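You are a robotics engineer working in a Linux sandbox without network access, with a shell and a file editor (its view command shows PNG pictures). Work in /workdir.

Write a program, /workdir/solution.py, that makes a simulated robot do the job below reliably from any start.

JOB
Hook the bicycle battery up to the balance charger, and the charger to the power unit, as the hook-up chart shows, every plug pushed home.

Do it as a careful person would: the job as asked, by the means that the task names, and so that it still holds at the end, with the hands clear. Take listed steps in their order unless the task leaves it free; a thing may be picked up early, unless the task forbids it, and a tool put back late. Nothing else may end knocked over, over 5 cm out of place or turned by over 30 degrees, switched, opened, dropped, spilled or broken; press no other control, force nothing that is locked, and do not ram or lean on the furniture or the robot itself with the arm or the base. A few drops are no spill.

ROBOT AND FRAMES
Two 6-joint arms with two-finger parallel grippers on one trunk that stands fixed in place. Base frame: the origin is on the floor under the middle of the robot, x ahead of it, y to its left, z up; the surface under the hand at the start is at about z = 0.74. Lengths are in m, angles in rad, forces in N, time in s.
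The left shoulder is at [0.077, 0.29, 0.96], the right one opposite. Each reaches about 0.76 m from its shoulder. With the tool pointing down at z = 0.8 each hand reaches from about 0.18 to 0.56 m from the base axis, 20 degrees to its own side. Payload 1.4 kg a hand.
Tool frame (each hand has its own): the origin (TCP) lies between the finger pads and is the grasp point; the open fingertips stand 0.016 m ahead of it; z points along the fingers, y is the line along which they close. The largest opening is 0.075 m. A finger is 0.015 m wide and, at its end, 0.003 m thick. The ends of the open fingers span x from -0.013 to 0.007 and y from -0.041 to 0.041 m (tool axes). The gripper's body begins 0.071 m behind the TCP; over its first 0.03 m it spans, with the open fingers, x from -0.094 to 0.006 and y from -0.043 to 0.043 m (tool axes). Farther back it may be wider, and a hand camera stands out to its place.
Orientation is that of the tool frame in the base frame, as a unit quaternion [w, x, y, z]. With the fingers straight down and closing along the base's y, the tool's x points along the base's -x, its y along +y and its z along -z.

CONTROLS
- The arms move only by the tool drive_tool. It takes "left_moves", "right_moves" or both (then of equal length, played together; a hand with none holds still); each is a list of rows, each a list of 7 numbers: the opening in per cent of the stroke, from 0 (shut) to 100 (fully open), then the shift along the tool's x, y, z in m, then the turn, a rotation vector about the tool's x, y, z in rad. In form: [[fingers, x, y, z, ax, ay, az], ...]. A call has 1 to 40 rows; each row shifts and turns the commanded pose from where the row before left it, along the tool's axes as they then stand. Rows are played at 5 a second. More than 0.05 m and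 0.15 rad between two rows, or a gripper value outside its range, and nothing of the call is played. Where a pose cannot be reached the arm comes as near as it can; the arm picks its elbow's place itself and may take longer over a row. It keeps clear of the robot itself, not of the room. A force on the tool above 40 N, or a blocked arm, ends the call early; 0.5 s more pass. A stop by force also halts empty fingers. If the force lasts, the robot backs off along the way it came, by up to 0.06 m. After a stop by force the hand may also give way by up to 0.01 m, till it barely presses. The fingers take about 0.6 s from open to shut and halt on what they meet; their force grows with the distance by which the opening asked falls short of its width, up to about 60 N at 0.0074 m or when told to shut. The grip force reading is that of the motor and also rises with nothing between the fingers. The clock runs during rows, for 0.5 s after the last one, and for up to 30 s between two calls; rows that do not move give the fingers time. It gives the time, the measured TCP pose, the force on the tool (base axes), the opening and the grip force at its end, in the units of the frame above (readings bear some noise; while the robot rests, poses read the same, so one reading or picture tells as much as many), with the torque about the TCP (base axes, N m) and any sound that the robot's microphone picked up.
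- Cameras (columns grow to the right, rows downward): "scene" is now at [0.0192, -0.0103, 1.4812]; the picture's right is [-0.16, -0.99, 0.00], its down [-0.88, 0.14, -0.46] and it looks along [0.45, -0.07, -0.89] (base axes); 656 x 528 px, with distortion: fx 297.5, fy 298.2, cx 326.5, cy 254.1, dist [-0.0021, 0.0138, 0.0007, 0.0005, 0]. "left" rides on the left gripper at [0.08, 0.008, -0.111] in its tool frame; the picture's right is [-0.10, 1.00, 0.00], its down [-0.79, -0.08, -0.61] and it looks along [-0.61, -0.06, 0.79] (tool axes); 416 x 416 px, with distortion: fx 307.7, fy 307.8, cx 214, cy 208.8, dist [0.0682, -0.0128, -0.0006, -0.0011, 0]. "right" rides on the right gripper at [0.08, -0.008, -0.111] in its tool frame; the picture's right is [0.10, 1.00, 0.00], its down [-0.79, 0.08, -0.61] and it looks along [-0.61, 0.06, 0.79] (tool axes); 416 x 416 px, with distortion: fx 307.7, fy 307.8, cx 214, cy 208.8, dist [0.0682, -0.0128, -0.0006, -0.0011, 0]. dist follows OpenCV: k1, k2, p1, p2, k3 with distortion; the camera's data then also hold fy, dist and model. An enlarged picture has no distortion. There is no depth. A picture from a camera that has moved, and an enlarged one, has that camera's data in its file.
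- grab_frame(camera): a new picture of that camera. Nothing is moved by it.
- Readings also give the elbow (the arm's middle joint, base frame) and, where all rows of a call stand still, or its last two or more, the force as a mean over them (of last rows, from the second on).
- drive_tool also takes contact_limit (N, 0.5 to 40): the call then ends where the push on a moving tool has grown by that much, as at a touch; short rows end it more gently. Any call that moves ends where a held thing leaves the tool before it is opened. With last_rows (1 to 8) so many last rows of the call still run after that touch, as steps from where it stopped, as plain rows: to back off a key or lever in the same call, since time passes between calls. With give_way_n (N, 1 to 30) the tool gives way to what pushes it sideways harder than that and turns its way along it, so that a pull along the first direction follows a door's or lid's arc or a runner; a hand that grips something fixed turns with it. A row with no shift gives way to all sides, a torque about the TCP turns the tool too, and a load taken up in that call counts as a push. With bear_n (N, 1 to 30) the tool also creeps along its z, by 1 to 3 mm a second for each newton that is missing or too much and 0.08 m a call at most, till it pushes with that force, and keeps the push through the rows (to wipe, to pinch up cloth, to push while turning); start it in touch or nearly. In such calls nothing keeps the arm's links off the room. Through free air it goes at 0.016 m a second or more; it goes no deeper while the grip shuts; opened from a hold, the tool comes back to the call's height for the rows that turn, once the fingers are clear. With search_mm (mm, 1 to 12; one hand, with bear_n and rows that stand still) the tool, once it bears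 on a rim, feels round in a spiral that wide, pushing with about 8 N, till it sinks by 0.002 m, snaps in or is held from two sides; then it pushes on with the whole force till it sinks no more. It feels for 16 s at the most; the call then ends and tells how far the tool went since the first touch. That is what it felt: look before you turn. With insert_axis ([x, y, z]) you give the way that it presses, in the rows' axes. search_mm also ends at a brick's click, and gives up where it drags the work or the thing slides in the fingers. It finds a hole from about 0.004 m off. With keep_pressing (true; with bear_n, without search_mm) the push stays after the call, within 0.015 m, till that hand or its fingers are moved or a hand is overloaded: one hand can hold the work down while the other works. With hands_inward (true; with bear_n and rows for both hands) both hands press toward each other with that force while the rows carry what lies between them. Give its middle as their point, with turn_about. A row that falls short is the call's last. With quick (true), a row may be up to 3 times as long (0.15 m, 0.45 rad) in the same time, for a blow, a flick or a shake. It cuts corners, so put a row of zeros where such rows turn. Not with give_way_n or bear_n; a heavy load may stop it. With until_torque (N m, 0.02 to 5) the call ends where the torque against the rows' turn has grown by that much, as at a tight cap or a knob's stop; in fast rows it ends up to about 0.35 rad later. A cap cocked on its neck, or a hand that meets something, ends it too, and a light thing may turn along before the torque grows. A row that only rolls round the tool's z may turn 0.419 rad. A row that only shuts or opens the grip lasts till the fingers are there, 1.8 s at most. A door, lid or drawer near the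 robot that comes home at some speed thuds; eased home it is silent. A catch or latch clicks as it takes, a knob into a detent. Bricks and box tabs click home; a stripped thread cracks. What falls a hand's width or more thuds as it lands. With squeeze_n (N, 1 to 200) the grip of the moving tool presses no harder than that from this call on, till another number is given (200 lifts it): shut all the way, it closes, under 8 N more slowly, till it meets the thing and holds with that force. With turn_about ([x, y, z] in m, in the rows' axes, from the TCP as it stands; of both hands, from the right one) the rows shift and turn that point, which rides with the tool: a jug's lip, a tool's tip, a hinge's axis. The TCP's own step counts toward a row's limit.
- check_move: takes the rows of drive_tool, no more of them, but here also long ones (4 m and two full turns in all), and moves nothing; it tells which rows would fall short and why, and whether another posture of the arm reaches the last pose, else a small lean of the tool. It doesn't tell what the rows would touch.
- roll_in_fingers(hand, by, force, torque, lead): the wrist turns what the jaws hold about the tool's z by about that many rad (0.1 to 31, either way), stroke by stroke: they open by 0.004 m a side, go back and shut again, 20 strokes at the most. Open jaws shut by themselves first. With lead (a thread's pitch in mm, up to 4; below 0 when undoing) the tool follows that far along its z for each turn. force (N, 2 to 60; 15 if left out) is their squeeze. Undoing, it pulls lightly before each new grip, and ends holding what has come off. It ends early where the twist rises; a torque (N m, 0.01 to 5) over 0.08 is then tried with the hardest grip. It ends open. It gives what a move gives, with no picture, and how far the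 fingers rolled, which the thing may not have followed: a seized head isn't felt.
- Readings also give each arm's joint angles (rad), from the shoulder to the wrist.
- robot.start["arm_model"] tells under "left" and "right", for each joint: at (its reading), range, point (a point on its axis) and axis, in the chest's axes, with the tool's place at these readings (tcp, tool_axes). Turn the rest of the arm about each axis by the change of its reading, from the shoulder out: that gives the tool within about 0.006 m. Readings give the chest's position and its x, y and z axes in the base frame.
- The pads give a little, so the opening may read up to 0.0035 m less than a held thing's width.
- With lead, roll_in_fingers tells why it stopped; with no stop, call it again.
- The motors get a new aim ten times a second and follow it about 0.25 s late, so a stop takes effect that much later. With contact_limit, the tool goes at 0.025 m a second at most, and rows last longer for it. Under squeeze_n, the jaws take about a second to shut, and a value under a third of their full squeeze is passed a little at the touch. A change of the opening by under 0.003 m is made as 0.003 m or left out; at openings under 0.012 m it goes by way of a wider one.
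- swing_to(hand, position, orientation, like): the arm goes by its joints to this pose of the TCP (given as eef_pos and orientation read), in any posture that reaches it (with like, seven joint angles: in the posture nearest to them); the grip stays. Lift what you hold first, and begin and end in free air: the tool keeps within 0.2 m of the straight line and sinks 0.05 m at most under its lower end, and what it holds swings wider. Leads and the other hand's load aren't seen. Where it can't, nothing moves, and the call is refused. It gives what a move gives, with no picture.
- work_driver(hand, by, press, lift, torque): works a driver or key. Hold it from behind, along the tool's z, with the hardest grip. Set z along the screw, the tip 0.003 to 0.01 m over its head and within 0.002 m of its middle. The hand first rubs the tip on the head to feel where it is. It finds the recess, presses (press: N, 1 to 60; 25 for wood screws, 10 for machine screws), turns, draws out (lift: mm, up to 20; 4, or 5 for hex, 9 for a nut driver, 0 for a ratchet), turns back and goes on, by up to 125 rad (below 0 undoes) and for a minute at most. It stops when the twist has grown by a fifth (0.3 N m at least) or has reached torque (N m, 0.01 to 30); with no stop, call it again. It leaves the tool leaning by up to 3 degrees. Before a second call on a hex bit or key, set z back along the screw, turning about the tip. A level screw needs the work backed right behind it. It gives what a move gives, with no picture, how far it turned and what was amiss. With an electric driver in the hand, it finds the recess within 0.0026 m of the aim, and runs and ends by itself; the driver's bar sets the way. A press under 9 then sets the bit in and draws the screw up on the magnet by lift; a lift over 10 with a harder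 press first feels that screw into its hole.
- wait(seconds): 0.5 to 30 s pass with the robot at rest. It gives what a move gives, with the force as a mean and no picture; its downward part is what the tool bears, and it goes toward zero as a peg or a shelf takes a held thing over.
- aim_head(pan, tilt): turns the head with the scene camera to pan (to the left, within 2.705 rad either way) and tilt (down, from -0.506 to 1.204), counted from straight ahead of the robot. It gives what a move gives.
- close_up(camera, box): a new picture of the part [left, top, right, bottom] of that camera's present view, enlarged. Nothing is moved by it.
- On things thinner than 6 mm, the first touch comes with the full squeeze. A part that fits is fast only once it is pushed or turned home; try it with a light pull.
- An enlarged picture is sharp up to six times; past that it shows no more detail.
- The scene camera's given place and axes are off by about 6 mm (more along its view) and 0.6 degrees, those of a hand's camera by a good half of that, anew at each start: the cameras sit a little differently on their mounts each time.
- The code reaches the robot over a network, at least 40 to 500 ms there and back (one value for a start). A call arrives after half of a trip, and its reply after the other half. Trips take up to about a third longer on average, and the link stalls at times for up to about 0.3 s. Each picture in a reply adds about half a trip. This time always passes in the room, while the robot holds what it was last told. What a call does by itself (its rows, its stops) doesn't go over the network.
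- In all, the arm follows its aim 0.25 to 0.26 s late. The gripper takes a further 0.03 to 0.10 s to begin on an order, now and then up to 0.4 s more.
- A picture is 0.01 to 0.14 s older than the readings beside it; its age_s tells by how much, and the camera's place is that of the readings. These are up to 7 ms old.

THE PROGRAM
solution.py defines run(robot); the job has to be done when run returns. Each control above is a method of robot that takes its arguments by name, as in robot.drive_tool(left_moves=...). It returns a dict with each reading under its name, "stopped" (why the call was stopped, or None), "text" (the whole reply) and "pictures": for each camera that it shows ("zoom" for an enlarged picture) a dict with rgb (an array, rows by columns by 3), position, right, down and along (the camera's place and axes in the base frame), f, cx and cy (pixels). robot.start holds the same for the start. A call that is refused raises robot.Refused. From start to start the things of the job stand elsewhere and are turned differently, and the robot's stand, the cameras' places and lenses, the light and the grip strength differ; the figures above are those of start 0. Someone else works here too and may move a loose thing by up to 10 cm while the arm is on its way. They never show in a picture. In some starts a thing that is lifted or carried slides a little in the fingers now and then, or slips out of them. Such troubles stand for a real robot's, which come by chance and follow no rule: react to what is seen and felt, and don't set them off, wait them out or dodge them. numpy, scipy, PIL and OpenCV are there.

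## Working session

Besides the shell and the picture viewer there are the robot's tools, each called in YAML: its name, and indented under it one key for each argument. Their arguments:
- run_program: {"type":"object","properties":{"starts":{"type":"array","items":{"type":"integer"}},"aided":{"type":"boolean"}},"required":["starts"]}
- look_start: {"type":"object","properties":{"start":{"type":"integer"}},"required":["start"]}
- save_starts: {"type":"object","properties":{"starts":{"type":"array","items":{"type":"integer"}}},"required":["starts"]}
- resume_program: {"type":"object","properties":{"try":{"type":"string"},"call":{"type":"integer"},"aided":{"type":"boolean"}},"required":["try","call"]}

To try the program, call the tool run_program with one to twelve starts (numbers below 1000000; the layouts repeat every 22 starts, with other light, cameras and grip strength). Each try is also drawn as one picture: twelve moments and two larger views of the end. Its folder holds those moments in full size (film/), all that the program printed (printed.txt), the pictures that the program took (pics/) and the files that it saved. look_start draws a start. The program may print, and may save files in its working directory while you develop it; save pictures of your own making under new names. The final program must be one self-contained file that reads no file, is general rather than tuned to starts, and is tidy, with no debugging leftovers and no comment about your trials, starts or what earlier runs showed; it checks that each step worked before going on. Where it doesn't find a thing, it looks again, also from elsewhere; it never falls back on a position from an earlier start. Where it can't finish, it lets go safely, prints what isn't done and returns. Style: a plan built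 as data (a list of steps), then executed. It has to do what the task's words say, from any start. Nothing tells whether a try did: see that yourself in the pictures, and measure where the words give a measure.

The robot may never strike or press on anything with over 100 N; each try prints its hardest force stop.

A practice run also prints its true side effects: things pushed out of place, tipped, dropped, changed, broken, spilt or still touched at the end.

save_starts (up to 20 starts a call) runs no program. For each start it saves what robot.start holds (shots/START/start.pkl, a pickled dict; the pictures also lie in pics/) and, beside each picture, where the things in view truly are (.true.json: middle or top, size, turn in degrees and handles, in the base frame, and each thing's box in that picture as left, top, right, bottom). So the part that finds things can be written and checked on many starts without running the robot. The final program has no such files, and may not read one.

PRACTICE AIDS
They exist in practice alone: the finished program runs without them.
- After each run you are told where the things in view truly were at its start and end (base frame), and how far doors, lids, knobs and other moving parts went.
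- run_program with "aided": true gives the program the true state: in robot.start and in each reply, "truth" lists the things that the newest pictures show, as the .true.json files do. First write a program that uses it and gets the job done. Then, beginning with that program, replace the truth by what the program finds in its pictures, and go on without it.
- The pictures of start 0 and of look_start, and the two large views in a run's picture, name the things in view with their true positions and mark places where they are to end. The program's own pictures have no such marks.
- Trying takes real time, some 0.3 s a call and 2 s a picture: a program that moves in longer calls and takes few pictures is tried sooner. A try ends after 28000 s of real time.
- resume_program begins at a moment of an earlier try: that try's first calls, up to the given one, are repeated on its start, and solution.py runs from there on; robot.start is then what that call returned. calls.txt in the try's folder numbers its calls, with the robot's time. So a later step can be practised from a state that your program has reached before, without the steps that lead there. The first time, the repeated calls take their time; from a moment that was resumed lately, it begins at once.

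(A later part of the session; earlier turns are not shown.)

```bash
cd /workdir && cat src/c_vision.py src/d_arm.py
```

```text
# ---------------------------------------------------------------- vision

BENCH_GREY = 120


def camera_pose(picture):
    return pose(picture["position"], turn_of(np.column_stack([picture[k] for k in ("right", "down", "along")])))


class View:
    """A picture without distortion, its camera's pose, and the pixels known to be covered."""

    def __init__(self, rgb, focal, centre, camera):
        self.rgb = cv2.GaussianBlur(rgb.astype(np.float32), (0, 0), 0.7)
        self.focal, self.centre, self.camera = focal, np.array(centre, float), camera
        self.covered = np.zeros(rgb.shape[:2], np.uint8)
        self.maps = {}

    def project(self, points):
        local = apply(inverse(self.camera), points)
        return self.centre + self.focal * local[..., :2] / np.maximum(local[..., 2:], 0.01)

    def cover(self, shape, T, margin=1.0 * MM):
        """Marks the pixels that this shape takes up."""
        self.maps = {}
        for _, points in shape:
            points = apply(T, points)
            hull = cv2.convexHull(self.project(points).round().astype(np.int32))
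            width = 2 * margin * self.focal / np.linalg.norm(points.mean(0) - self.camera[:3, 3])
            cv2.fillConvexPoly(self.covered, hull, 1)
            cv2.polylines(self.covered, [hull], True, 1, int(width) + 1)

    def shows(self, pixels):
        u, v = pixels.round().astype(int).T
        rows, columns = self.covered.shape
        inside = (u > 2) & (v > 2) & (u < columns - 3) & (v < rows - 3)
        return inside & (self.covered[v.clip(0, rows - 1), u.clip(0, columns - 1)] == 0)

    def colours_at(self, pixels):
        u, v = pixels.round().astype(int).clip(0, np.array(self.rgb.shape[1::-1]) - 1).T
        return self.rgb[v, u]

    def outline(self, shape, T, spacing):
        """Samples along the shape's outline: points in its frame, pixels, outward normals, tints."""
        hulls = []
        for _, points in shape:
            pixels = self.project(apply(T, points))
            order = cv2.convexHull(pixels.astype(np.float32), returnPoints=False)[:, 0]
            sides = np.roll(pixels[order], -1, 0) - pixels[order]
            lengths = np.linalg.norm(sides, axis=1) + 1e-9
            hulls.append((points[order], pixels[order], sides[:, ::-1] * (1, -1) / lengths[:, None], lengths))
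        samples = []
        for i, (tint, _) in enumerate(shape):
            if tint is None:
                continue
            corners, _, normals, lengths = hulls[i]
            ends = np.cumsum(lengths)
            count = int(np.clip(ends[-1] / spacing, 8, 160))
            way = (np.arange(count) + 0.5) * ends[-1] / count
            side = np.searchsorted(ends, way)
            rest = ((ends[side] - way) / lengths[side])[:, None]
            points = rest * corners[side] + (1 - rest) * np.roll(corners, -1, 0)[side]
            pixels = self.project(apply(T, points))
            free = np.ones(count, bool)
            for j, (other, _) in enumerate(shape):
                if j > i or (j < i and other == tint):
                    free &= ((pixels[:, None] - hulls[j][1]) * hulls[j][2]).sum(2).max(1) > 1.0
            samples.append((points[free], pixels[free], normals[side][free], np.full(free.sum(), tint, object)))
        return [np.concatenate(column) for column in zip(*samples)]

    def edge_maps(self, tint, cell):
        """For 16 directions, how clearly an edge of this tint passes near each cell of the picture."""
        if (tint, cell) not in self.maps:
            small = cv2.resize(self.rgb, None, fx=1 / cell, fy=1 / cell, interpolation=cv2.INTER_AREA)
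            value = small @ np.float32(TINTS[tint])
            light = cv2.blur(small.mean(2), (3, 3)) + 10
            slope = [cv2.Sobel(value, -1, *d, scale=-0.25) / light for d in ((1, 0), (0, 1))]
            size = np.hypot(*slope) + 1e-6
            covered = cv2.resize(self.covered, small.shape[1::-1], interpolation=cv2.INTER_NEAREST) > 0
            maps = []
            for angle in np.arange(16) * np.pi / 8:
                agreement = np.maximum(slope[0] * np.cos(angle) + slope[1] * np.sin(angle), 0) / size
                clear = (size ** 2 / (size ** 2 + 0.18 ** 2) * agreement ** 4).astype(np.float32)
                clear[covered] = 0.25
                maps.append(0.7 * cv2.dilate(clear, np.ones((3, 3))) + 0.3 * clear)
            self.maps[tint, cell] = maps
        return self.maps[tint, cell]

    def search(self, shape, guesses, reach, cell):
        """Slides each guessed pose across the view by up to reach. Gives (score, pose), best first."""
        found = []
        for T in guesses:
            metres = cell * apply(inverse(self.camera), T[:3, 3])[2] / self.focal
            r = int(np.clip(reach / metres, 1, 90))
            _, pixels, normals, tints = self.outline(shape, T, 2 * cell)
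            directions = np.round(np.arctan2(normals[:, 1], normals[:, 0]) * 8 / np.pi).astype(int) % 16
            score = np.zeros((2 * r + 1, 2 * r + 1), np.float32)
            for (u, v), direction, tint in zip((pixels // cell).astype(int) - r, directions, tints):
                part = self.edge_maps(tint, cell)[direction][max(v, 0):max(v + 2 * r + 1, 0),
                                                             max(u, 0):max(u + 2 * r + 1, 0)]
                score[max(-v, 0):, max(-u, 0):][:part.shape[0], :part.shape[1]] += part - 0.25
            v, u = np.unravel_index(score.argmax(), score.shape)
            shift = self.camera[:3, :2] @ (u - r, v - r) * metres
            found.append((score[v, u] / len(pixels) + 0.25, pose(shift) @ T))
        return sorted(found, key=lambda item: -item[0])

    def edges_near(self, pixels, normals, tints, window):
        """Distance along each normal to the likeliest edge of its tint, and that edge's clearness."""
        steps = np.arange(-int(2 * window) - 3, int(2 * window) + 4)
        along = normals[:, ::-1] * (1, -1)
        colours = 0
        for aside in (-1.5, 0, 1.5):
            grid = ((pixels + aside * along)[:, None] + steps[:, None] * normals[:, None]).astype(np.float32)
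            colours = colours + cv2.remap(self.rgb, grid, None, cv2.INTER_LINEAR,
                                          borderMode=cv2.BORDER_REPLICATE) / 3
        value = (colours * np.array([TINTS[t] for t in tints])[:, None]).sum(2)
        drop = value[:, :-2] - value[:, 2:]
        drop = np.maximum(drop, -0.6 * drop * (tints == "white")[:, None])      # white may lie in shadow
        before, here, after = drop[:, :-2], drop[:, 1:-1], drop[:, 2:]
        contrast = np.maximum(here, 0) / (colours.mean(2)[:, 2:-2] + 10)
        clear = contrast ** 2 / (contrast ** 2 + 0.15 ** 2) * (here >= before) * (here > after)
        best = np.arange(len(pixels)), (clear * np.exp(-0.5 * (steps[2:-2] / window) ** 2)).argmax(1)
        bend = np.minimum(before[best] - 2 * here[best] + after[best], -1e-6)
        return steps[2:-2][best[1]] + np.clip(0.5 * (before[best] - after[best]) / bend, -0.5, 0.5), clear[best]

    def fit(self, shape, T, prior, sigma, windows=(6, 4, 3, 2, 1.5, 1.5)):
        """Lays the outline on the picture's edges. Gives the share of it that fits, and the pose."""
        share = 0.0
        for window in windows:
            samples = self.outline(shape, T, 3)
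            points, pixels, normals, tints = [column[self.shows(samples[1])] for column in samples]
            if len(points) < 12:
                return 0.0, T
            distance, clear = self.edges_near(pixels, normals, tints, window)
            edges = pixels + distance[:, None] * normals

            def misses(trial):
                return ((self.project(apply(trial, points)) - edges) * normals).sum(1)

            slopes = np.column_stack([(misses(T @ pose(d[:3], d[3:])) - misses(T)) / 1e-5
                                      for d in np.eye(6) * 1e-5])
            for _ in range(4):
                miss = misses(T)
                weighted = slopes.T * (clear ** 2 / (1 + (miss / (0.6 * window)) ** 2) ** 2)
                step = -np.linalg.solve(weighted @ slopes + np.diag(sigma ** -2.0),
                                        weighted @ miss - offset(T, prior) / sigma ** 2)
                T = T @ pose(step[:3], step[3:])
            share = np.mean((abs(misses(T)) < 1.3) & (clear > 0.25))
        return share, T

    def likeness(self, shape, T):
        """From 0 to 1, how well the picture has this shape's outline at this pose."""
        _, pixels, normals, tints = self.outline(shape, T, 2)
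        distance, clear = self.edges_near(pixels, normals, tints, 1.5)
        return np.mean((abs(distance) < 1.3) * np.minimum(2 * clear, 1) * self.shows(pixels))

    def colouring(self, plug, T):
        """From 0 to 1, how well the picture has this plug's colour at this pose."""
        return np.sqrt(np.mean(has_colour(self.colours_at(self.project(apply(T, plug.core))), plug.colour)))


def has_colour(rgb, colour):
    """Whether pixels have the colour of this lead."""
    r, g, b = np.moveaxis(rgb / BENCH_GREY, -1, 0)
    plain = rgb.max(-1) < 1.5 * rgb.min(-1)
    return {"red": r > 1.8 * g, "yellow": (g > 1.6 * b) & (r > g),
            "white": plain & (g > 0.8), "black": plain & (g < 0.7)}[colour]


class Camera:
    """Takes enlarged pictures, with their colours balanced on the grey of the bench."""

    def __init__(self, robot, name):
        self.robot, self.name, self.lens = robot, name, robot.start["pictures"][name]
        self.gains = np.ones(3)

    def view(self, place, point, radius):
        """What lies around a point, seen by the camera at this place."""
        x, y, z = apply(inverse(place), point)
        size = np.array(self.lens["rgb"].shape[1::-1])
        half = size * min(self.lens["f"] * radius / z / size[0], 0.5)
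        middle = np.clip(np.array([x, y]) * self.lens["f"] / z + (self.lens["cx"], self.lens["cy"]), half, size - half)
        box = np.r_[middle - half, middle + half].round().astype(int).tolist()
        picture = self.robot.close_up(camera=self.name, box=box)["pictures"]["zoom"]
        return View(picture["rgb"] * self.gains, picture["f"], (picture["cx"], picture["cy"]), place)

    def balance(self, view):
        self.gains *= BENCH_GREY / np.median(view.rgb[view.covered == 0], axis=0)


# ---------------------------------------------------------------- arms

STIFFNESS = np.array([80, 80, np.inf, 80, 10, 10, 10])      # of the joints, N m / rad
STICKING = np.array([3, 15, 0, 6, 6, 8, 5]) * 1e-3          # lead that a joint needs to keep moving, rad
CREEP = np.array([3, 1.2, 1, 3, 5, 1.5, 1.5]) * 1e-3        # way over which that lead builds up, rad
STROKE = 75 * MM


class Arm:
    """Moves one arm, making up for the offsets, friction and softness of its joints."""

    def __init__(self, robot, side):
        self.robot, self.side = robot, side
        self.model = {key: np.array(value, float) for key, value in robot.start["arm_model"][side].items()}
        self.chest = np.array(robot.start["chest position"])
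        self.offsets, self.sag = np.zeros(7), np.zeros(7)
        self.read(robot.start)
        self.aim, self.opening = self.joints, self.gap

    def kinematics(self, joints):
        """The tool's pose and its Jacobian."""
        T, axes, points = pose(self.chest), [], []
        for axis, point, angle in zip(self.model["axis"], self.model["point"], joints - self.model["at"]):
            axes.append(T[:3, :3] @ axis)
            points.append(apply(T, point))
            T = T @ pose(point, axis * angle) @ pose(-point)
        T = T @ pose(self.model["tcp"], turn_of(self.model["tool_axes"].T))
        return T, np.vstack([np.cross(axes, T[:3, 3] - points).T, np.transpose(axes)])

    def joints_for(self, target):
        """Joint angles that come nearest to this pose, and how far they miss it."""
        joints, weights = self.joints, np.array([1, 1, 1, 0.3, 0.3, 0.3])
        for _ in range(40):
            T, J = self.kinematics(joints)
            miss = weights * np.r_[(target - T)[:3, 3], turn_of(target @ inverse(T))]
            if np.linalg.norm(miss) < 1e-5:
                break
            J = J * weights[:, None]
            step = J.T @ np.linalg.solve(J @ J.T + 1e-4 * np.eye(6), miss)
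            joints = np.clip(joints + step / max(1, abs(step).max() / 0.3), *self.model["range"].T + self.offsets)
        return joints, np.linalg.norm(miss)

    def read(self, reply):
        self.reply, self.gap = reply, reply[self.side + "_finger_gap"]
        joints = np.array(reply[self.side + "_joint angles"])
        T, J = self.kinematics(joints)
        self.joints = joints + np.linalg.pinv(J[:3]) @ (reply[self.side + "_eef_pos"] - T[:3, 3]) + self.offsets
        self.tool = self.kinematics(self.joints)[0]

    def correct(self, tool):
        """Takes note of where the tool is seen to be."""
        change = self.joints_for(tool)[0] - self.joints
        self.offsets, self.aim = self.offsets + change, self.aim + change
        self.read(self.reply)

    def rows(self, aims):
        path = [self.kinematics(aim - self.offsets)[0] for aim in [self.aim, *aims]]
        fingers = float(np.clip(100 * self.opening / STROKE, 0, 100))
        return {self.side + "_moves": [[fingers] + offset(a, b).tolist() for a, b in zip(path, path[1:])]}

    def reaches(self, *targets):
        """Whether the arm gets to all these poses, short of being stretched out or meeting the robot."""
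        goals, misses = zip(*map(self.joints_for, targets))
        if max(misses) > 1 * MM or min(goal[3] for goal in goals) < 0.6:
            return False
        text = self.robot.check_move(**self.rows(goals))["text"]
        DBG.p("check", text)  #dbg
        return "every row is in reach" in text

    def drive(self, aims):
        """Plays one row for each set of joint angles."""
        for start in range(0, len(aims), 40):
            part = aims[start:start + 40]
            self.read(self.robot.drive_tool(**self.rows(part)))
            self.aim = part[-1]
            DBG.drive(self, self.aim, len(part))  #dbg
            if self.reply["stopped"] or "out of reach" in self.reply["text"]:
                self.aim = self.joints
            if self.reply["stopped"]:
                raise Trouble(self.reply["stopped"])

    def ramp(self, *aims, pace=0.045):
        """Leads the joints' aim evenly through new ones."""
        rows = []
        for start, end in zip((self.aim,) + aims, aims):
            rows += list(np.linspace(start, end, int(abs(end - start).max() / pace) + 2)[1:])
        self.drive(rows + rows[-1:])

    def lead_for(self, change):
        """How far the aim has to run ahead of each joint for it to make this change."""
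        return self.sag + STICKING * np.tanh(change / CREEP)

    def move(self, *targets, speed=0.15):
        """Goes through free air along straight lines."""
        goals = [self.joints]
        for start, end in zip((self.tool,) + targets, targets):
            way = offset(start, end)
            count = int(max(np.linalg.norm(way[:3]), 0.3 * np.linalg.norm(way[3:])) / (0.2 * speed)) + 1
            for part in np.linspace(0, way, count + 1)[1:]:
                goal, miss = self.joints_for(start @ pose(part[:3], part[3:]))
                goals.append(goal)
            if miss > 10 * MM:
                raise Trouble(f"the {self.side} arm does not reach that far")
        aims = [goal + self.lead_for(goal - before) for before, goal in zip(goals, goals[1:])]
        self.drive([(self.aim + aims[0]) / 2, *aims, aims[-1]])
        self.aim = self.joints + np.clip(self.aim - self.joints, -STICKING - 0.012, STICKING + 0.012)
        if np.linalg.norm((self.tool - targets[-1])[:3, 3]) > 25 * MM:
            raise Trouble(f"the {self.side} arm did not get there")

    def settle(self, target, tolerance, tries):
        """Creeps to a pose close by."""
        goal = self.joints_for(target)[0]
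        for _ in range(tries):
            if np.linalg.norm(offset(self.tool, target) * (1, 1, 1, 0.03, 0.03, 0.03)) < tolerance:
                break
            change = goal - self.joints
            self.ramp(goal + self.lead_for(change))
            rest = goal - self.joints
            self.sag = np.clip(self.sag + np.where(rest * change > 0, 0.6, 0.25) * rest, -0.03, 0.03)
            DBG.p("   settle", (self.tool - target)[:3, 3] * 1e3)  #dbg

    def advance(self, target):
        """Goes on a short way in about the same direction, so that the joints keep their lead."""
        self.ramp(self.aim + self.joints_for(target)[0] - self.joints)

    def press(self, target, line, *forces, lead=None, pace=0.005):
        """Goes for a pose and bears on what is in the way with each force in turn, along the line's x axis."""
        goal = self.joints_for(target)[0]
        lead = self.lead_for(goal - self.joints) if lead is None else lead
        J = self.kinematics(goal)[1]
        give = J.T @ np.r_[line[:3, 0], np.cross((line - target)[:3, 3], line[:3, 0])] / STIFFNESS
        self.ramp(*[goal + lead + force * give for force in forces], pace=pace)

    def grip(self, opening):
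        self.opening = opening
        self.drive([self.aim] * 2)
```

```bash
cd /workdir && cat src/e_hand.py
```

```text
# ---------------------------------------------------------------- hands

PARKING = {"left": hand_pose((0.22, 0.43, 1.03), 0, 20 * DEG), "right": hand_pose((0.26, -0.32, 1.03), 0, 20 * DEG)}
DOWNWARD = pose(turn=(0, np.pi / 2, 0))
PUSHES = ((8, 0.045), (14, 0.045), (20, 0.045), (25, 0.07), (30, 0.1), (34, 0.1))      # N, rad a row


class Hand(Arm):
    """An arm with its camera and the plug that it holds."""

    def __init__(self, robot, side):
        super().__init__(robot, side)
        self.camera = Camera(robot, side)
        self.mount = inverse(self.tool) @ camera_pose(self.camera.lens)
        self.plug, self.held = None, None

    def view(self, T, radius, hide_fingers=True):
        view = self.camera.view(self.tool @ self.mount, T[:3, 3], radius)
        if hide_fingers:
            view.cover(hand_shape(self.plug.width if self.plug else self.gap), self.tool, 0.5 * MM)
        return view

    def find_mount(self):
        """Where the camera sits on the hand, from where it sees the fingertips, and how sure that is."""
        view, shape = self.view(self.tool @ pose(FINGERTIP), self.gap / 2 + 18 * MM, False), hand_shape(self.gap)
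        guesses = [pose(view.camera[:3, 2] * depth * MM) @ self.tool for depth in range(-12, 13, 2)]
        share, T = max([view.fit(shape, T, self.tool, spread(5, 0.3))
                        for _, T in view.search(shape, guesses, 12 * MM, 2)[:3]], key=first)
        DBG.p("fingers", share, offset(self.tool, T)[:3] * 1e3); DBG.show(view, [(shape, T)], "fingers %.2f" % share)  #dbg
        view.cover(shape, T)
        self.camera.balance(view)
        return share, inverse(T) @ view.camera

    def find_device(self, shape, expected, socket, radius):
        """The pose of a device as this hand sees it."""
        view = self.view(expected @ socket, radius)
        if self.plug:
            view.cover(self.plug.shape, self.tool @ self.held)
        fits = [view.fit(shape, expected, expected, spread(10, 0.5))]
        if fits[0][0] < 0.85:
            guesses = [view.camera @ pose((0, 0, depth * MM), (0, 0, roll * DEG)) @ inverse(view.camera)
                       @ expected @ pose(turn=(0, pitch * DEG, 0))
                       for depth in (-12, 0, 12) for roll in (-6, -3, 0, 3, 6) for pitch in (-4, 0, 4)]
            fits += [view.fit(shape, T, expected, spread(15, (2, 1, 2)), (10, 8, 6, 4, 3, 2, 1.5, 1.5))
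                     for _, T in view.search(shape, guesses, radius / 3, 4)[:3]]
        share, T = max(fits, key=first)
        DBG.p("device", share, offset(expected @ socket, T @ socket) / spread(1, 1)); DBG.show(view, [(shape, T)], "device %.2f" % share)  #dbg
        if share < 0.45:
            raise Trouble("the device is not where it was seen")
        return T

    def find_plug(self, plug, expected, reach, least=0.3):
        """The pose of a plug that is to be gripped."""
        view = self.view(expected, 25 * MM + reach)
        guesses = [pose(view.camera[:3, 2] * depth * reach) @ expected @ pose(turn=(0, 0, yaw * DEG))
                   for depth in (-0.5, 0, 0.5) for yaw in (-10, -5, 0, 5, 10)]
        fits = [view.fit(plug.shape, T, expected, spread((10, 10, 2), (0.5, 0.5, 5)))[1]
                for _, T in view.search(plug.shape, guesses, reach, 4)[:3]]
        score, T = max([(view.likeness(plug.shape, T) * (0.6 + 0.4 * view.colouring(plug, T)), T) for T in fits],
                       key=first)
        DBG.p("plug", score, offset(expected, T) / spread(1, 1)); DBG.show(view, [(plug.shape, T)], "plug %.2f" % score)  #dbg
        if score < least:
            raise Trouble(f"the {plug.colour} plug is not where it was seen")
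        return T

    def find_held(self):
        """Measures how the plug sits between the fingers, and follows it if it has slid."""
        shape, expected = self.plug.silhouette, self.tool @ self.held
        view = self.view(expected, 30 * MM)
        guesses = [expected @ pose((x * MM, 0, 0), (0, pitch * DEG, 0)) for pitch in range(-24, 25, 4) for x in (-5, 0, 5)]
        slid_share, slid = max([view.fit(shape, guess, expected, spread((1, 0.5, 1), (0.3, 5, 0.3)))
                                for _, guess in view.search(shape, guesses, 10 * MM, 3)[:3]], key=first)
        share, T = max([view.fit(shape, guess, expected, spread((2, 0.5, 0.05), (0.3, 3, 0.3)))
                        for guess in [slid] + [expected @ pose((x * MM, 0, 0)) for x in (-3, 0, 3)]], key=first)
        DBG.p("held", share, offset(expected, T) / spread(1, 1), "slid", slid_share, offset(expected, slid) / spread(1, 1), self.gap * 1e3)  #dbg
        if slid_share > share + 0.12:
            share, T = slid_share, slid
            DBG.p("SLID")  #dbg
        DBG.show(view, [(shape, T)], "held %.2f" % share)  #dbg
        if share < 0.3 or not self.grips(self.plug):
            raise Trouble(f"the {self.plug.colour} plug has slipped")
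        self.held = inverse(self.tool) @ T

    def grips(self, plug):
        return -2.5 * MM < self.gap - plug.width < 0.3 * MM

    def take(self, plug, T, grasp, margin, on_bench=True):
        """Comes down on a plug, looking on the way, and grips it."""
        self.opening = plug.width + 2 * margin
        self.move(raised(T @ grasp, 70 * MM), raised(T @ grasp, 32 * MM))
        T = self.find_plug(plug, T, 25 * MM, 0.42)
        for _ in range(3):
            self.move(raised(T @ grasp, 16 * MM), speed=0.04)
            self.settle(raised(T @ grasp, 15 * MM), 1.5 * MM, 2)
            T = self.find_plug(plug, T, 8 * MM)
            self.move(raised(T @ grasp, 2 * MM), speed=0.03)
            if on_bench:
                self.press(raised(T @ grasp, -3 * MM), T @ DOWNWARD, 2)
            else:
                self.settle(T @ grasp, 1 * MM, 4)
            T = self.find_plug(plug, T, 6 * MM)
            miss = offset(T, self.tool @ inverse(grasp))
            DBG.p("grasp miss", miss / spread(1, 1))  #dbg
            if abs(miss[0]) < 5 * MM and abs(miss[1]) < margin and miss[2] < 5 * MM:
                break
        else:
            raise Trouble(f"the fingers do not get round the {plug.colour} plug")
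        self.grip(0)
        DBG.p("gap", self.gap * 1e3)  #dbg
        if not self.grips(plug):
            raise Trouble(f"the fingers have not closed on the {plug.colour} plug alone")
        self.plug, self.held = plug, inverse(pose(miss[:3] * (1, 0, not on_bench)) @ grasp)
        if on_bench:
            self.move(raised(self.tool, 15 * MM), speed=0.05)

    def carry(self, T):
        """Takes the plug over the other leads, and well in front of the devices, to this pose."""
        here = self.tool @ self.held
        tops = [raised(place, BENCH + 45 * MM - place[2, 3]) for place in (here, T)]
        back = pose((min(T[0, 3] - here[0, 3], 0), 0, 0)) @ tops[0]
        self.move(*[place @ inverse(self.held) for place in (tops[0], back, tops[1], T)], speed=0.08)

    def lay(self, T):
        """Lays the plug on the bench."""
        if np.linalg.norm((self.tool @ self.held - T)[:2, 3]) > 50 * MM:
            self.carry(raised(T, 6 * MM))
        else:
            self.move(raised(T, 6 * MM) @ inverse(self.held), speed=0.04)
        self.press(raised(T, -3 * MM) @ inverse(self.held), T @ DOWNWARD, 1.5)
        self.let_go()

    def let_go(self):
        self.ramp(self.joints + self.sag)
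        self.plug = None
        self.grip(self.gap + 9 * MM)

    def park(self):
        """Goes up and out of the head camera's way."""
        if abs(offset(self.tool, PARKING[self.side])[:3]).max() > 20 * MM:
            if self.tool[2, 3] < BENCH + 0.1:
                self.move(pose((-8 * MM, 0, 40 * MM)) @ self.tool, speed=0.06)
            self.move(raised(self.tool, max(BENCH + 0.13 - self.tool[2, 3], 0)), PARKING[self.side], speed=0.18)


class Insertion:
    """Guides the plug in a hand into a socket by the hand's camera."""

    def __init__(self, hand, shape, device, socket):
        self.hand, self.shape, self.device, self.socket = hand, shape, device, socket
        self.mouth, self.lead = device @ socket, None

    def look(self, radius=85 * MM):
        """Finds the device anew; notes how deep the tip is and how far off the socket's axis."""
        self.device = self.hand.find_device(self.shape, self.device, self.socket, radius)
        self.mouth = self.device @ self.socket
        self.depth, *self.aside = offset(self.mouth, self.hand.tool @ self.hand.held @ self.hand.plug.tip)[:3]
        DBG.p("   tip", offset(self.mouth, self.hand.tool @ self.hand.held @ self.hand.plug.tip) / spread(1, 1))  #dbg

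    def tool_at(self, depth, rise=0.0, aside=0.0):
        return self.mouth @ pose((0, aside, rise)) @ self.hand.plug.at_depth(depth) @ inverse(self.hand.held)

    def show_place(self):
        """The tool's pose at which the camera sees the plug against the plain face beside the socket."""
        camera = offset(self.hand.held @ self.hand.plug.tip, self.hand.mount)[:3]
        x, y, z = camera * -30 * MM / camera[0] + (0, -27 * MM * np.sign(self.socket[1, 3]), 8 * MM)
        return self.tool_at(x, z, y)

    def inspect(self):
        """Measures how the plug sits in the fingers."""
        self.hand.move(self.show_place(), speed=0.05)
        self.hand.settle(self.show_place(), 2.5 * MM, 3)
        self.hand.find_held()

    def enter(self, rise):
        """Steers the tip into the socket in short steps. Tells whether it stayed on the axis."""
        self.hand.move(self.tool_at(-34 * MM, rise), self.tool_at(-22 * MM, rise), speed=0.04)
        self.hand.advance(self.tool_at(-16 * MM, rise))
        for depth in (-11, -7, -4, -1.5, 2):
            self.look()
            if depth < 0:
                self.lead = self.hand.aim - self.hand.joints
            self.hand.advance(self.tool_at(depth * MM, 0.75 * rise + 0.25 * self.aside[1], 0.25 * self.aside[0]))
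        self.hand.press(self.tool_at(5 * MM, rise), self.mouth, 3, lead=self.lead, pace=0.02)
        self.look()
        DBG.p("ENTERED")  #dbg
        return np.hypot(*self.aside) < 3 * MM

    def push_home(self, pushes):
        """Pushes in strokes of growing force till the plug snaps in. Tells whether it is home."""
        nose = self.hand.plug.nose
        for force, pace in pushes:
            for _ in range(5):
                before = self.mouth
                try:
                    self.hand.press(self.tool_at(nose), self.mouth, force, 3, lead=self.lead, pace=pace)
                except Trouble:     # while the plug is held, a stop only ends the stroke
                    self.lead = np.zeros(7)
                    if not self.hand.grips(self.hand.plug):
                        raise
                DBG.p("PUSH", force)  #dbg
                if "snap" in self.hand.reply["text"]:
                    return True
                self.look()
                if np.hypot(*self.aside) > 3 * MM or self.depth < nose - (6.5 if force > 14 else 9.5) * MM:
                    return False
                device_slid = np.linalg.norm(offset(before, self.mouth) / spread(10, 5)) > 1
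                if not device_slid:
                    break
        return self.depth > nose - 2.5 * MM

    def back_off(self):
        self.hand.press(self.tool_at(self.depth), self.mouth, 0, pace=0.02)
        self.hand.move(self.tool_at(-10 * MM), self.tool_at(-30 * MM, 5 * MM), speed=0.04)
```

```bash
cd /workdir && cat src/f_survey.py src/g_job.py
```

```text
# ---------------------------------------------------------------- survey of the bench

PLUG_HEIGHT = 6 * MM
LEAD_LENGTH = 0.35
AREA = np.array([(0.15, -0.50), (0.78, 0.58)])
GRAIN = 0.7 * MM


def flat(x, y, height, yaw):
    """A level pose at this height over the bench."""
    return pose((x, y, BENCH + height), (0, 0, yaw))


def plan_view(views):
    """Joins views from one place into one that looks straight down; later ones lie on top."""
    place = views[0].camera[:3, 3]
    camera = pose(place, np.array([1, -1, 0]) * np.pi / np.sqrt(2))
    focal, centre = (place[2] - BENCH) / GRAIN, (AREA[1] - place[:2])[::-1] / GRAIN
    rays = camera[:3, :3] @ np.column_stack([np.eye(3, 2), [*-centre, focal]])
    rgb = np.zeros((*((AREA[1] - AREA[0]) / GRAIN).astype(int), 3), np.float32)
    for view in views:
        warp = np.column_stack([view.focal * np.eye(3, 2), [*view.centre, 1]]) @ view.camera[:3, :3].T @ rays
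        cv2.warpPerspective(view.rgb, warp, rgb.shape[1::-1], rgb, cv2.INTER_LINEAR | cv2.WARP_INVERSE_MAP,
                            cv2.BORDER_TRANSPARENT)
    return View(rgb, focal, centre, camera)


def bow(A, B):
    """Points along the bow that a lead takes between plugs at these two poses."""
    t = np.linspace(0, 1, 120)[:, None]
    weights = np.hstack([(1 - t) ** 3, 3 * t * (1 - t) ** 2, 3 * t ** 2 * (1 - t), t ** 3])
    for reach in np.arange(0.03, 0.3, 0.01):
        handle = np.array([(-9 * MM, 0, 0), (-reach, 0, 0)])
        points = weights @ np.vstack([apply(A, handle), apply(B, handle[::-1])])
        if np.linalg.norm(np.diff(points, axis=0), axis=1).sum() > LEAD_LENGTH:
            break
    return points


def room(points, plug, T, stretch=(-18 * MM, 28 * MM)):
    """How far these points stay from a stretch of a plug that lies at this pose."""
    x, y, _ = apply(inverse(T), points).T
    return np.hypot(x - x.clip(*stretch), np.maximum(abs(y) - plug.width / 2, 0)).min(initial=1.0)


class Survey:
    """What the head's camera shows. Sockets, and the plugs meant for them, go by (device, colour)."""

    def __init__(self, views, least, earlier):
        self.view, self.least = plan_view(views), least
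        self.devices, self.depths, self.plugs = {}, {}, {}
        for name in ("charger", "power unit", "battery"):
            self.find_device(name, [earlier.devices[name]] if earlier else [])
        behind = self.view.project(apply(self.devices["charger"], (0.11, 0, 0)))[1]
        self.view.covered[:max(int(behind), 0)] = 1
        for colour, plug in PLUGS.items():
            empty = [key for key in self.ends(colour) if key not in self.depths]
            self.pair_off(empty, self.find_loose(plug, len(empty)))
        self.loose = {key: T for key, T in self.plugs.items() if key not in self.depths}
        self.leads = self.find_leads()
        DBG.show(self.view, [(self.shape_of(n), T) for n, T in self.devices.items()] + [(PLUGS[c].shape, T) for (_, c), T in self.plugs.items()], "survey", self.leads.values())  #dbg

    @staticmethod
    def ends(colour):
        return [(name, colour) for name, device in DEVICES.items() if colour in device.sockets]

    def socket(self, key):
        return self.devices[key[0]] @ DEVICES[key[0]].sockets[key[1]]

    def home(self, key):
        """The pose of the plug when it is home."""
        return self.socket(key) @ PLUGS[key[1]].at_depth(PLUGS[key[1]].nose)

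    def is_home(self, key):
        return self.depths.get(key, 0) > PLUGS[key[1]].nose - 2 * MM

    def shape_of(self, name):
        """A device's shape, with the plugs in its sockets hiding parts of it."""
        return DEVICES[name].shape + [
            (None, apply(socket @ PLUGS[colour].at_depth(self.depths[name, colour]), points))
            for colour, socket in DEVICES[name].sockets.items() if (name, colour) in self.depths
            for _, points in PLUGS[colour].shape[1:]]

    def other_leads(self, colour):
        return np.vstack([points for other, points in self.leads.items() if other != colour])

    def touching(self, key):
        """The colours of the other leads that lie on this loose plug or hard beside it."""
        return [colour for colour, points in self.leads.items()
                if colour != key[1] and key in self.loose and room(points, PLUGS[key[1]], self.loose[key]) < 6 * MM]

    def lead_after(self, key, T):
        """How a lead will lie once this plug of it is at a new pose."""
        twin, = set(self.ends(key[1])) - {key}
        return bow(T, self.plugs.get(twin, self.home(twin)))

    def buried_by(self, key, T):
        """The loose plugs that a lead will lie on, or close beside, once this plug of it is at a new pose."""
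        lead = self.lead_after(key, T)
        return [other for other, place in self.loose.items() if other != key
                and room(lead[:30] if other[1] == key[1] else lead, PLUGS[other[1]], place) < 14 * MM]

    def clearance(self, tool, gap):
        """How near the hand comes to a device."""
        points = hand_points(gap)
        local = {name: apply(inverse(T) @ tool, points) for name, T in self.devices.items()}
        return min(np.maximum(DEVICES[name].bounds[0] - p, p - DEVICES[name].bounds[1]).max(1).min()
                   for name, p in local.items())

    def on_level(self, pixels, height):
        """The points at this height over the bench that these pixels show."""
        depth = self.view.camera[2, 3] - BENCH - height
        return apply(self.view.camera, np.insert((pixels - self.view.centre) / self.view.focal, 2, 1, -1) * depth)

    def levelled(self, T, height):
        """Moves a pose along the line of sight to its known height."""
        return flat(*self.on_level(self.view.project(T[:3, 3]), height)[:2], height, yaw_of(T))

    def find_device(self, name, hints):
        """Finds a device and the plugs in its sockets."""
        view, shape = self.view, DEVICES[name].shape
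        guesses = [flat(x, y, 0, yaw * DEG) for x in (0.41, 0.52) for y in np.arange(-0.35, 0.5, 0.1)
                   for yaw in range(-28, 29, 7)]
        fits = [view.fit(shape, T, T, spread(8, (0.5, 0.5, 3))) for T in hints]
        for T in hints + [T for _, T in view.search(shape, guesses, 70 * MM, 7)[:5]]:
            T = view.search(shape, [T @ pose(turn=(0, 0, yaw * DEG)) for yaw in range(-8, 9, 2)], 20 * MM, 3)[0][1]
            fits.append(view.fit(shape, T, T, spread(8, (0.5, 0.5, 3))))
        DBG.p("fits", name, np.array([(s, T[1, 3]) for s, T in fits]).ravel())  #dbg
        T = max(fits, key=first)[1]
        for _ in range(2):
            share, T = view.fit(self.shape_of(name), T, T, spread(3, (0.5, 0.5, 1)), (3, 2, 1.5))
            self.devices[name] = self.levelled(T, 0)
            for colour in DEVICES[name].sockets:
                self.find_seated((name, colour))
        DBG.p("survey", name, share, T[:2, 3] * 1e3, yaw_of(T) / DEG, {k[1]: round(float(d) * 1e3, 1) for k, d in self.depths.items() if k[0] == name})  #dbg
        if share < 0.45:
            raise Trouble(f"the {name} is not to be seen")
        view.cover(self.shape_of(name), T)

    def find_seated(self, key):
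        """Notes how deep a plug sits in this socket, if there is one."""
        plug, socket = PLUGS[key[1]], self.socket(key)
        guesses = [socket @ plug.at_depth(depth) for depth in np.arange(plug.nose, 0, -3 * MM)]
        fits = [self.view.fit(plug.shape[1:], T, T, spread((3, 1, 0.1), (0.1, 0.1, 2)), (3, 2, 1.5)) for T in guesses]
        score, T = max([(self.view.likeness(plug.shape[1:], T) * self.view.colouring(plug, T), T) for _, T in fits],
                       key=first)
        depth = offset(socket, T @ plug.tip)[0]
        DBG.p("  socket", plug.colour, score, offset(socket, T @ plug.tip)[:2] * 1e3) if score > .2 else 0  #dbg
        if score > 0.42 and depth > -2 * MM:
            self.plugs[key], self.depths[key] = T, depth

    def find_loose(self, plug, count):
        """Poses of up to so many plugs of this kind that lie on the bench."""
        guesses = [flat(x, y, PLUG_HEIGHT, yaw * DEG) for x in (0.3, 0.5) for y in np.arange(-0.38, 0.5, 0.21)
                   for yaw in range(0, 360, 10)]
        found = []
        for _ in range(count):
            fits = [self.view.fit(plug.shape, T, T, spread((5, 5, 0.5), (2, 2, 8)), (4, 3, 2, 1.5))[1]
                    for _, T in self.view.search(plug.shape, guesses, 110 * MM, 3)[:8]]
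            score, T = max([(self.view.likeness(plug.shape, T) * self.view.colouring(plug, T), T) for T in fits],
                           key=first)
            DBG.p("  loose", plug.colour, score, T[:2, 3] * 1e3, yaw_of(T) / DEG)  #dbg
            if score > self.least:
                found.append(self.levelled(T, PLUG_HEIGHT))
                self.view.cover(plug.shape, T, 2 * MM)
        return found

    def pair_off(self, empty, plugs):
        """Gives each loose plug one of the empty sockets, so that the ways are short."""
        def way(keys):
            return sum(((self.socket(key) - T)[:2, 3] ** 2).sum() for key, T in zip(keys, plugs))

        self.plugs.update(zip(min(itertools.permutations(empty), key=way), plugs))

    def find_leads(self):
        """For each colour, points all over its lead and its plugs."""
        rgb = self.view.rgb[::3, ::3]
        light = rgb.mean(2) / (cv2.medianBlur(rgb.mean(2).clip(0, 255).astype(np.uint8), 15) + 1.0)
        plain, free = rgb.max(2) < 1.4 * rgb.min(2) + 5, self.view.covered[::3, ::3] == 0
        marks = {"red": has_colour(rgb, "red"), "black": plain & (light < 0.55),
                 "yellow": has_colour(rgb, "yellow"), "white": plain & (light > 1.22)}
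        leads = {}
        for colour, mark in marks.items():
            blobs = cv2.connectedComponents(cv2.dilate(np.uint8(mark & free), np.ones((2, 2))))[1] * (mark & free)
            pixels = 3 * np.argwhere((blobs > 0) & (np.bincount(blobs.ravel())[blobs] > 16))[:, ::-1]
            leads[colour] = np.vstack([self.on_level(pixels, 9 * MM)] + [
                apply(T, PLUGS[colour].core * 1.4) for key, T in self.plugs.items() if key[1] == colour])
        return leads


# ---------------------------------------------------------------- the job

BATTERY_SIDE = [("battery", "yellow"), ("charger", "yellow"), ("battery", "white"), ("charger", "white")]
POWER_SIDE = [("charger", "black"), ("power unit", "black"), ("charger", "red"), ("power unit", "red")]
HEAD_AIMS = [(0.05, 1.0), (0.3, 0.9), (-0.2, 1.1)]
ATTEMPTS = 3            # at each step of the plan
MOVES = 12              # of plugs, in one attempt at connecting leads


def distance(A, B):
    return np.linalg.norm((A - B)[:2, 3])


def lack(space, wanted):
    return max(0.0, 1 - space / wanted)


class Job:
    def __init__(self, robot):
        self.robot, self.head = robot, Camera(robot, "scene")
        self.hands = {side: Hand(robot, side) for side in PARKING}
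        self.head_aim, self.head_place, self.seen = None, None, None
        self.tries, self.pushed_home = collections.Counter(), set()

    def raise_arm(self, side):
        hand = self.hands[side]
        hand.move(hand_pose((*hand.tool[:2, 3], PARKING[side][2, 3]), 0, 15 * DEG), PARKING[side])

    def look(self, wanted=()):
        """Surveys the bench with both hands parked; looks from elsewhere where something is missing."""
        for hand in self.hands.values():
            hand.park()
        for aim, least in zip(HEAD_AIMS, (0.62, 0.55, 0.45)):
            if aim != self.head_aim:
                self.robot.aim_head(pan=aim[0], tilt=aim[1])
                self.head_aim = aim
                self.head_place = camera_pose(self.robot.grab_frame(camera="scene")["pictures"]["scene"])
                self.head.balance(self.head.view(self.head_place, (0.4, 0.05, BENCH), 0.15))
            views = [self.head.view(self.head_place, (0.44, y, BENCH), radius)
                     for y, radius in ((0.04, 0.65), (0.3, 0.25), (-0.22, 0.25), (0.04, 0.24))]
            try:
                self.seen = Survey(views, least, self.seen)
            except Trouble:
                if aim == HEAD_AIMS[-1]:
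                    raise
                continue
            if all(key in self.seen.plugs for key in wanted):
                return

    def calibrate(self, side):
        """Finds where this hand's camera sits, then, from the charger, how its joints read."""
        hand, charger = self.hands[side], DEVICES["charger"]
        device, socket = self.seen.devices["charger"], charger.sockets["red" if side == "left" else "white"]
        hand.opening, mounts = 50 * MM, []
        for x, y in ((-0.13, 0), (-0.13, 0.03), (-0.15, -0.03)):
            hand.move(device @ socket @ hand_pose((x, y, 0.07), 0, 10 * DEG))
            mounts.append(hand.find_mount())
            if mounts[-1][0] > 0.85:
                break
        share, mount = max(mounts, key=first)
        if share < 0.6:
            raise Trouble("the fingertips are not to be seen")
        hand.mount = mount
        hand.move(device @ socket @ hand_pose((-0.08, 0, 0.06), 0, 32 * DEG))
        hand.correct(device @ inverse(hand.find_device(charger.shape, device, socket, 0.15)) @ hand.tool)
        DBG.p("offsets", hand.offsets / DEG)  #dbg
        hand.park()

    def free_places(self, key):
        """Poses on the bench where a plug could be laid clear of the leads, now and later; the best first."""
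        seen, plug, T = self.seen, PLUGS[key[1]], self.seen.plugs[key]
        others = [colour for colour in PLUGS if colour != key[1]]
        later = np.vstack([bow(*map(seen.home, seen.ends(colour))) for colour in others]
                          + [seen.lead_after(other, seen.home(other)) for other in seen.loose if other[1] in others])
        now, toll = seen.other_leads(key[1]), 20 if seen.touching(key) else 0
        middle = seen.devices["charger"][1, 3]
        side = np.sign(seen.socket(key)[1, 3] - middle)

        def cost(place):
            span = np.linalg.norm(np.subtract(*seen.lead_after(key, place)[[0, -1]]))
            return (4 * lack(room(now, plug, place), 22 * MM) + 2 * lack(room(later, plug, place), 22 * MM)
                    + 2 * len(seen.buried_by(key, place)) + 20 * abs(span - np.clip(span, 0.07, 0.22))
                    + toll * max(distance(T, place) - 40 * MM, 0) + 2 * distance(T, place)
                    + 2 * distance(place, seen.home(key)) + lack(side * (place[1, 3] - middle), 15 * MM))

        front = min(seen.socket(end)[0, 3] for colour in PLUGS for end in seen.ends(colour))
        return sorted((flat(front - back * MM, T[1, 3] + aside * MM, PLUG_HEIGHT, 0)
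                       for back in range(60, 140, 15) for aside in range(-150, 151, 10)), key=cost)

    def choose_grip(self, key, to_socket):
        """The best hand and grasp for a plug, the room for the fingers, and where it is to be laid, if anywhere."""
        seen, plug, T, home = self.seen, PLUGS[key[1]], self.seen.plugs[key], self.seen.home(key)
        ways = [(0, tilt, 0, home) for tilt in (30, 35, 25, 38, 20) if to_socket]
        if key in seen.loose:
            ways += [(0.4 + 0.2 * rank + share, tilt, shift * MM, place @ pose(turn=(0, 0, share * yaw_of(T))))
                     for rank, place in enumerate(self.free_places(key)[:2])
                     for tilt in (30, 38, 15, 0) for shift in (0, 6, 12) for share in (0, 0.5)]
        options = []
        for (extra, tilt, shift, goal), hand in itertools.product(ways, self.hands.values()):
            kind = (key, hand.side, shift, goal is home)
            space = room(seen.other_leads(key[1]), plug, T, (shift - 12 * MM, shift + 7 * MM))
            stretch = max(np.linalg.norm(end[:2, 3] - hand.model["point"][0, :2]) for end in (T, goal))
            cost = extra + 0.3 * lack(space, 10 * MM) + abs(tilt - 31) / 150 + stretch + 0.15 * self.tries[kind]
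            options.append((cost, kind, hand, grasp_pose(tilt * DEG, shift), space, goal))
        for cost, kind, hand, grasp, space, goal in sorted(options, key=first):
            if (min(seen.clearance(end @ grasp, plug.width + 10 * MM) for end in (T, goal)) > 4 * MM
                    and hand.reaches(raised(T @ grasp, 45 * MM), pose((-8 * MM, 0, 0)) @ T @ grasp, goal @ grasp)):
                self.tries[kind] += 1
                DBG.p("CHOICE", kind, "tilt", np.arcsin(grasp[0, 2]) / DEG, "cost", cost, "space", space * 1e3, T[:2, 3] * 1e3, yaw_of(T) / DEG, "->", goal[:2, 3] * 1e3)  #dbg
                return hand, grasp, space, None if goal is home else goal
        raise Trouble(f"no hand can get at the {plug.colour} plug")

    def shift_plug(self, key, to_socket):
        """Takes the plug that is meant for a socket into it, or to a free place."""
        seen, lying = self.seen, key in self.seen.loose
        self.tries[key, to_socket] += 1
        if lying:
            self.pushed_home.discard(key)
        hand, grasp, space, place = self.choose_grip(key, to_socket)
        hand.take(PLUGS[key[1]], seen.plugs[key], grasp, np.clip(space - 5 * MM, 3 * MM, 6 * MM), lying)
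        if place is not None:
            hand.lay(place)
            return
        insertion = Insertion(hand, seen.shape_of(key[0]), seen.devices[key[0]], DEVICES[key[0]].sockets[key[1]])
        if self.plug_in(key, insertion) if lying else self.push_again(key, insertion):
            self.pushed_home.add(key)
        hand.let_go()

    def plug_in(self, key, insertion):
        """Takes a plug from the bench into its socket. Tells whether it went home."""
        hand = insertion.hand
        hand.carry(insertion.show_place() @ hand.held)
        insertion.look(130 * MM)
        for rise in (0, 0, 1.2 * MM, -1.2 * MM):
            insertion.inspect()
            tool = self.seen.home(key) @ inverse(hand.held)
            DBG.p("clearance", self.seen.clearance(tool, hand.plug.width) * 1e3)  #dbg
            if self.seen.clearance(tool, hand.plug.width) < 0 or -tool[2, 2] < np.cos(46 * DEG):
                raise Trouble(f"the {key[1]} plug sits askew in the fingers")
            entered = insertion.enter(rise)
            if entered and insertion.push_home(PUSHES):
                return True
            if entered and insertion.depth > max(5 * MM, 0.6 * hand.plug.nose):
                return False
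            DBG.p("MISSED")  #dbg
            insertion.back_off()
        raise Trouble(f"the {key[1]} plug does not go in")

    def push_again(self, key, insertion):
        """Pushes a plug that sits in its socket, gently at first if it has been home before."""
        self.tries[key] += 1
        insertion.look(130 * MM)
        return insertion.push_home(PUSHES[:3] if key in self.pushed_home and self.tries[key] == 1 else PUSHES)

    def in_the_way(self, key):
        """The plugs to be laid aside before this one goes to its socket; it may be one of them itself."""
        seen, touching = self.seen, self.seen.touching(key)
        handles = [other for other, T in seen.loose.items() if other[1] in touching and not seen.touching(other)
                   and distance(T, seen.plugs[key]) < 0.09 and not self.tries[other, False]]
        handles.sort(key=lambda other: distance(seen.plugs[other], seen.plugs[key]))
        itself = [key] if touching and not self.tries[key, False] else []
        return handles + itself + [other for other in seen.buried_by(key, seen.home(key))
                                   if self.tries[other, False] < 3]

    def next_move(self, keys):
        """Of these plugs, the one with least in its way goes first."""
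        def effort(key):
            return (len(self.in_the_way(key)) + len(self.seen.touching(key)) + 0.3 * self.tries[key, True]
                    + distance(self.seen.plugs[key], self.seen.home(key)))

        DBG.p("efforts", [(k[0][0] + k[1][0], round(float(effort(k)), 2)) for k in keys])  #dbg
        if not keys:
            raise Trouble("a plug is not to be seen")
        key = min(keys, key=effort)
        in_the_way = self.in_the_way(key)
        return (in_the_way[0], False) if in_the_way else (key, True)

    def undone(self, sockets):
        """Those of these sockets whose plug has not been both pushed home and seen to be so."""
        return [key for key in sockets if not (key in self.pushed_home and self.seen.is_home(key))]

    def connect(self, sockets):
        """Moves plug after plug till the head's camera shows one home in each of these sockets."""
        for _ in range(MOVES):
            keys = self.undone(sockets)
            if not keys:
                return
            if not self.attempt(self.shift_plug, *self.next_move([key for key in keys if key in self.seen.plugs])):
                self.release()
            self.look(sockets)
        if self.undone(sockets):
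            raise Trouble("not every plug is home yet")

    def release(self):
        """Lays down what a hand holds, and opens the fingers."""
        for hand in self.hands.values():
            if hand.plug and hand.gap > 5 * MM:
                T = hand.tool @ hand.held
                front = min(device[0, 3] for device in self.seen.devices.values())
                self.attempt(hand.lay, flat(min(T[0, 3], front - 60 * MM), T[1, 3], PLUG_HEIGHT, yaw_of(T)))
            if hand.opening == 0:
                self.attempt(hand.let_go)

    def attempt(self, action, *arguments):
        try:
            action(*arguments)
        except (Trouble, self.robot.Refused) as trouble:
            print(f"{action.__name__}: {trouble}")
            DBG.p("TROUBLE", action.__name__, trouble)  #dbg
            return False
        return True

    def execute(self, plan):
        """Takes the steps in turn, each till it has worked; gives up at one that doesn't."""
        for step in plan:
            DBG.p("STEP", step[0].__name__, *step[1:])  #dbg
            for _ in range(ATTEMPTS):
                if self.attempt(*step):
                    break
                self.release()
                self.attempt(self.look)
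            else:
                return


def run(robot):
    job = Job(robot)
    plan = [
        (job.raise_arm, "left"),
        (job.raise_arm, "right"),
        (job.look,),
        (job.calibrate, "left"),
        (job.calibrate, "right"),
        (job.look, BATTERY_SIDE),
        (job.connect, BATTERY_SIDE),
        (job.connect, BATTERY_SIDE + POWER_SIDE[:1]),       # the plug next to the battery's leads
        (job.connect, BATTERY_SIDE + POWER_SIDE),
    ]
    job.execute(plan)
    undone = [f"{colour} lead to the {name}" for name, colour in job.undone(BATTERY_SIDE + POWER_SIDE)]
    print("Not done: " + ", ".join(undone) if undone else "All eight plugs are home.")
```

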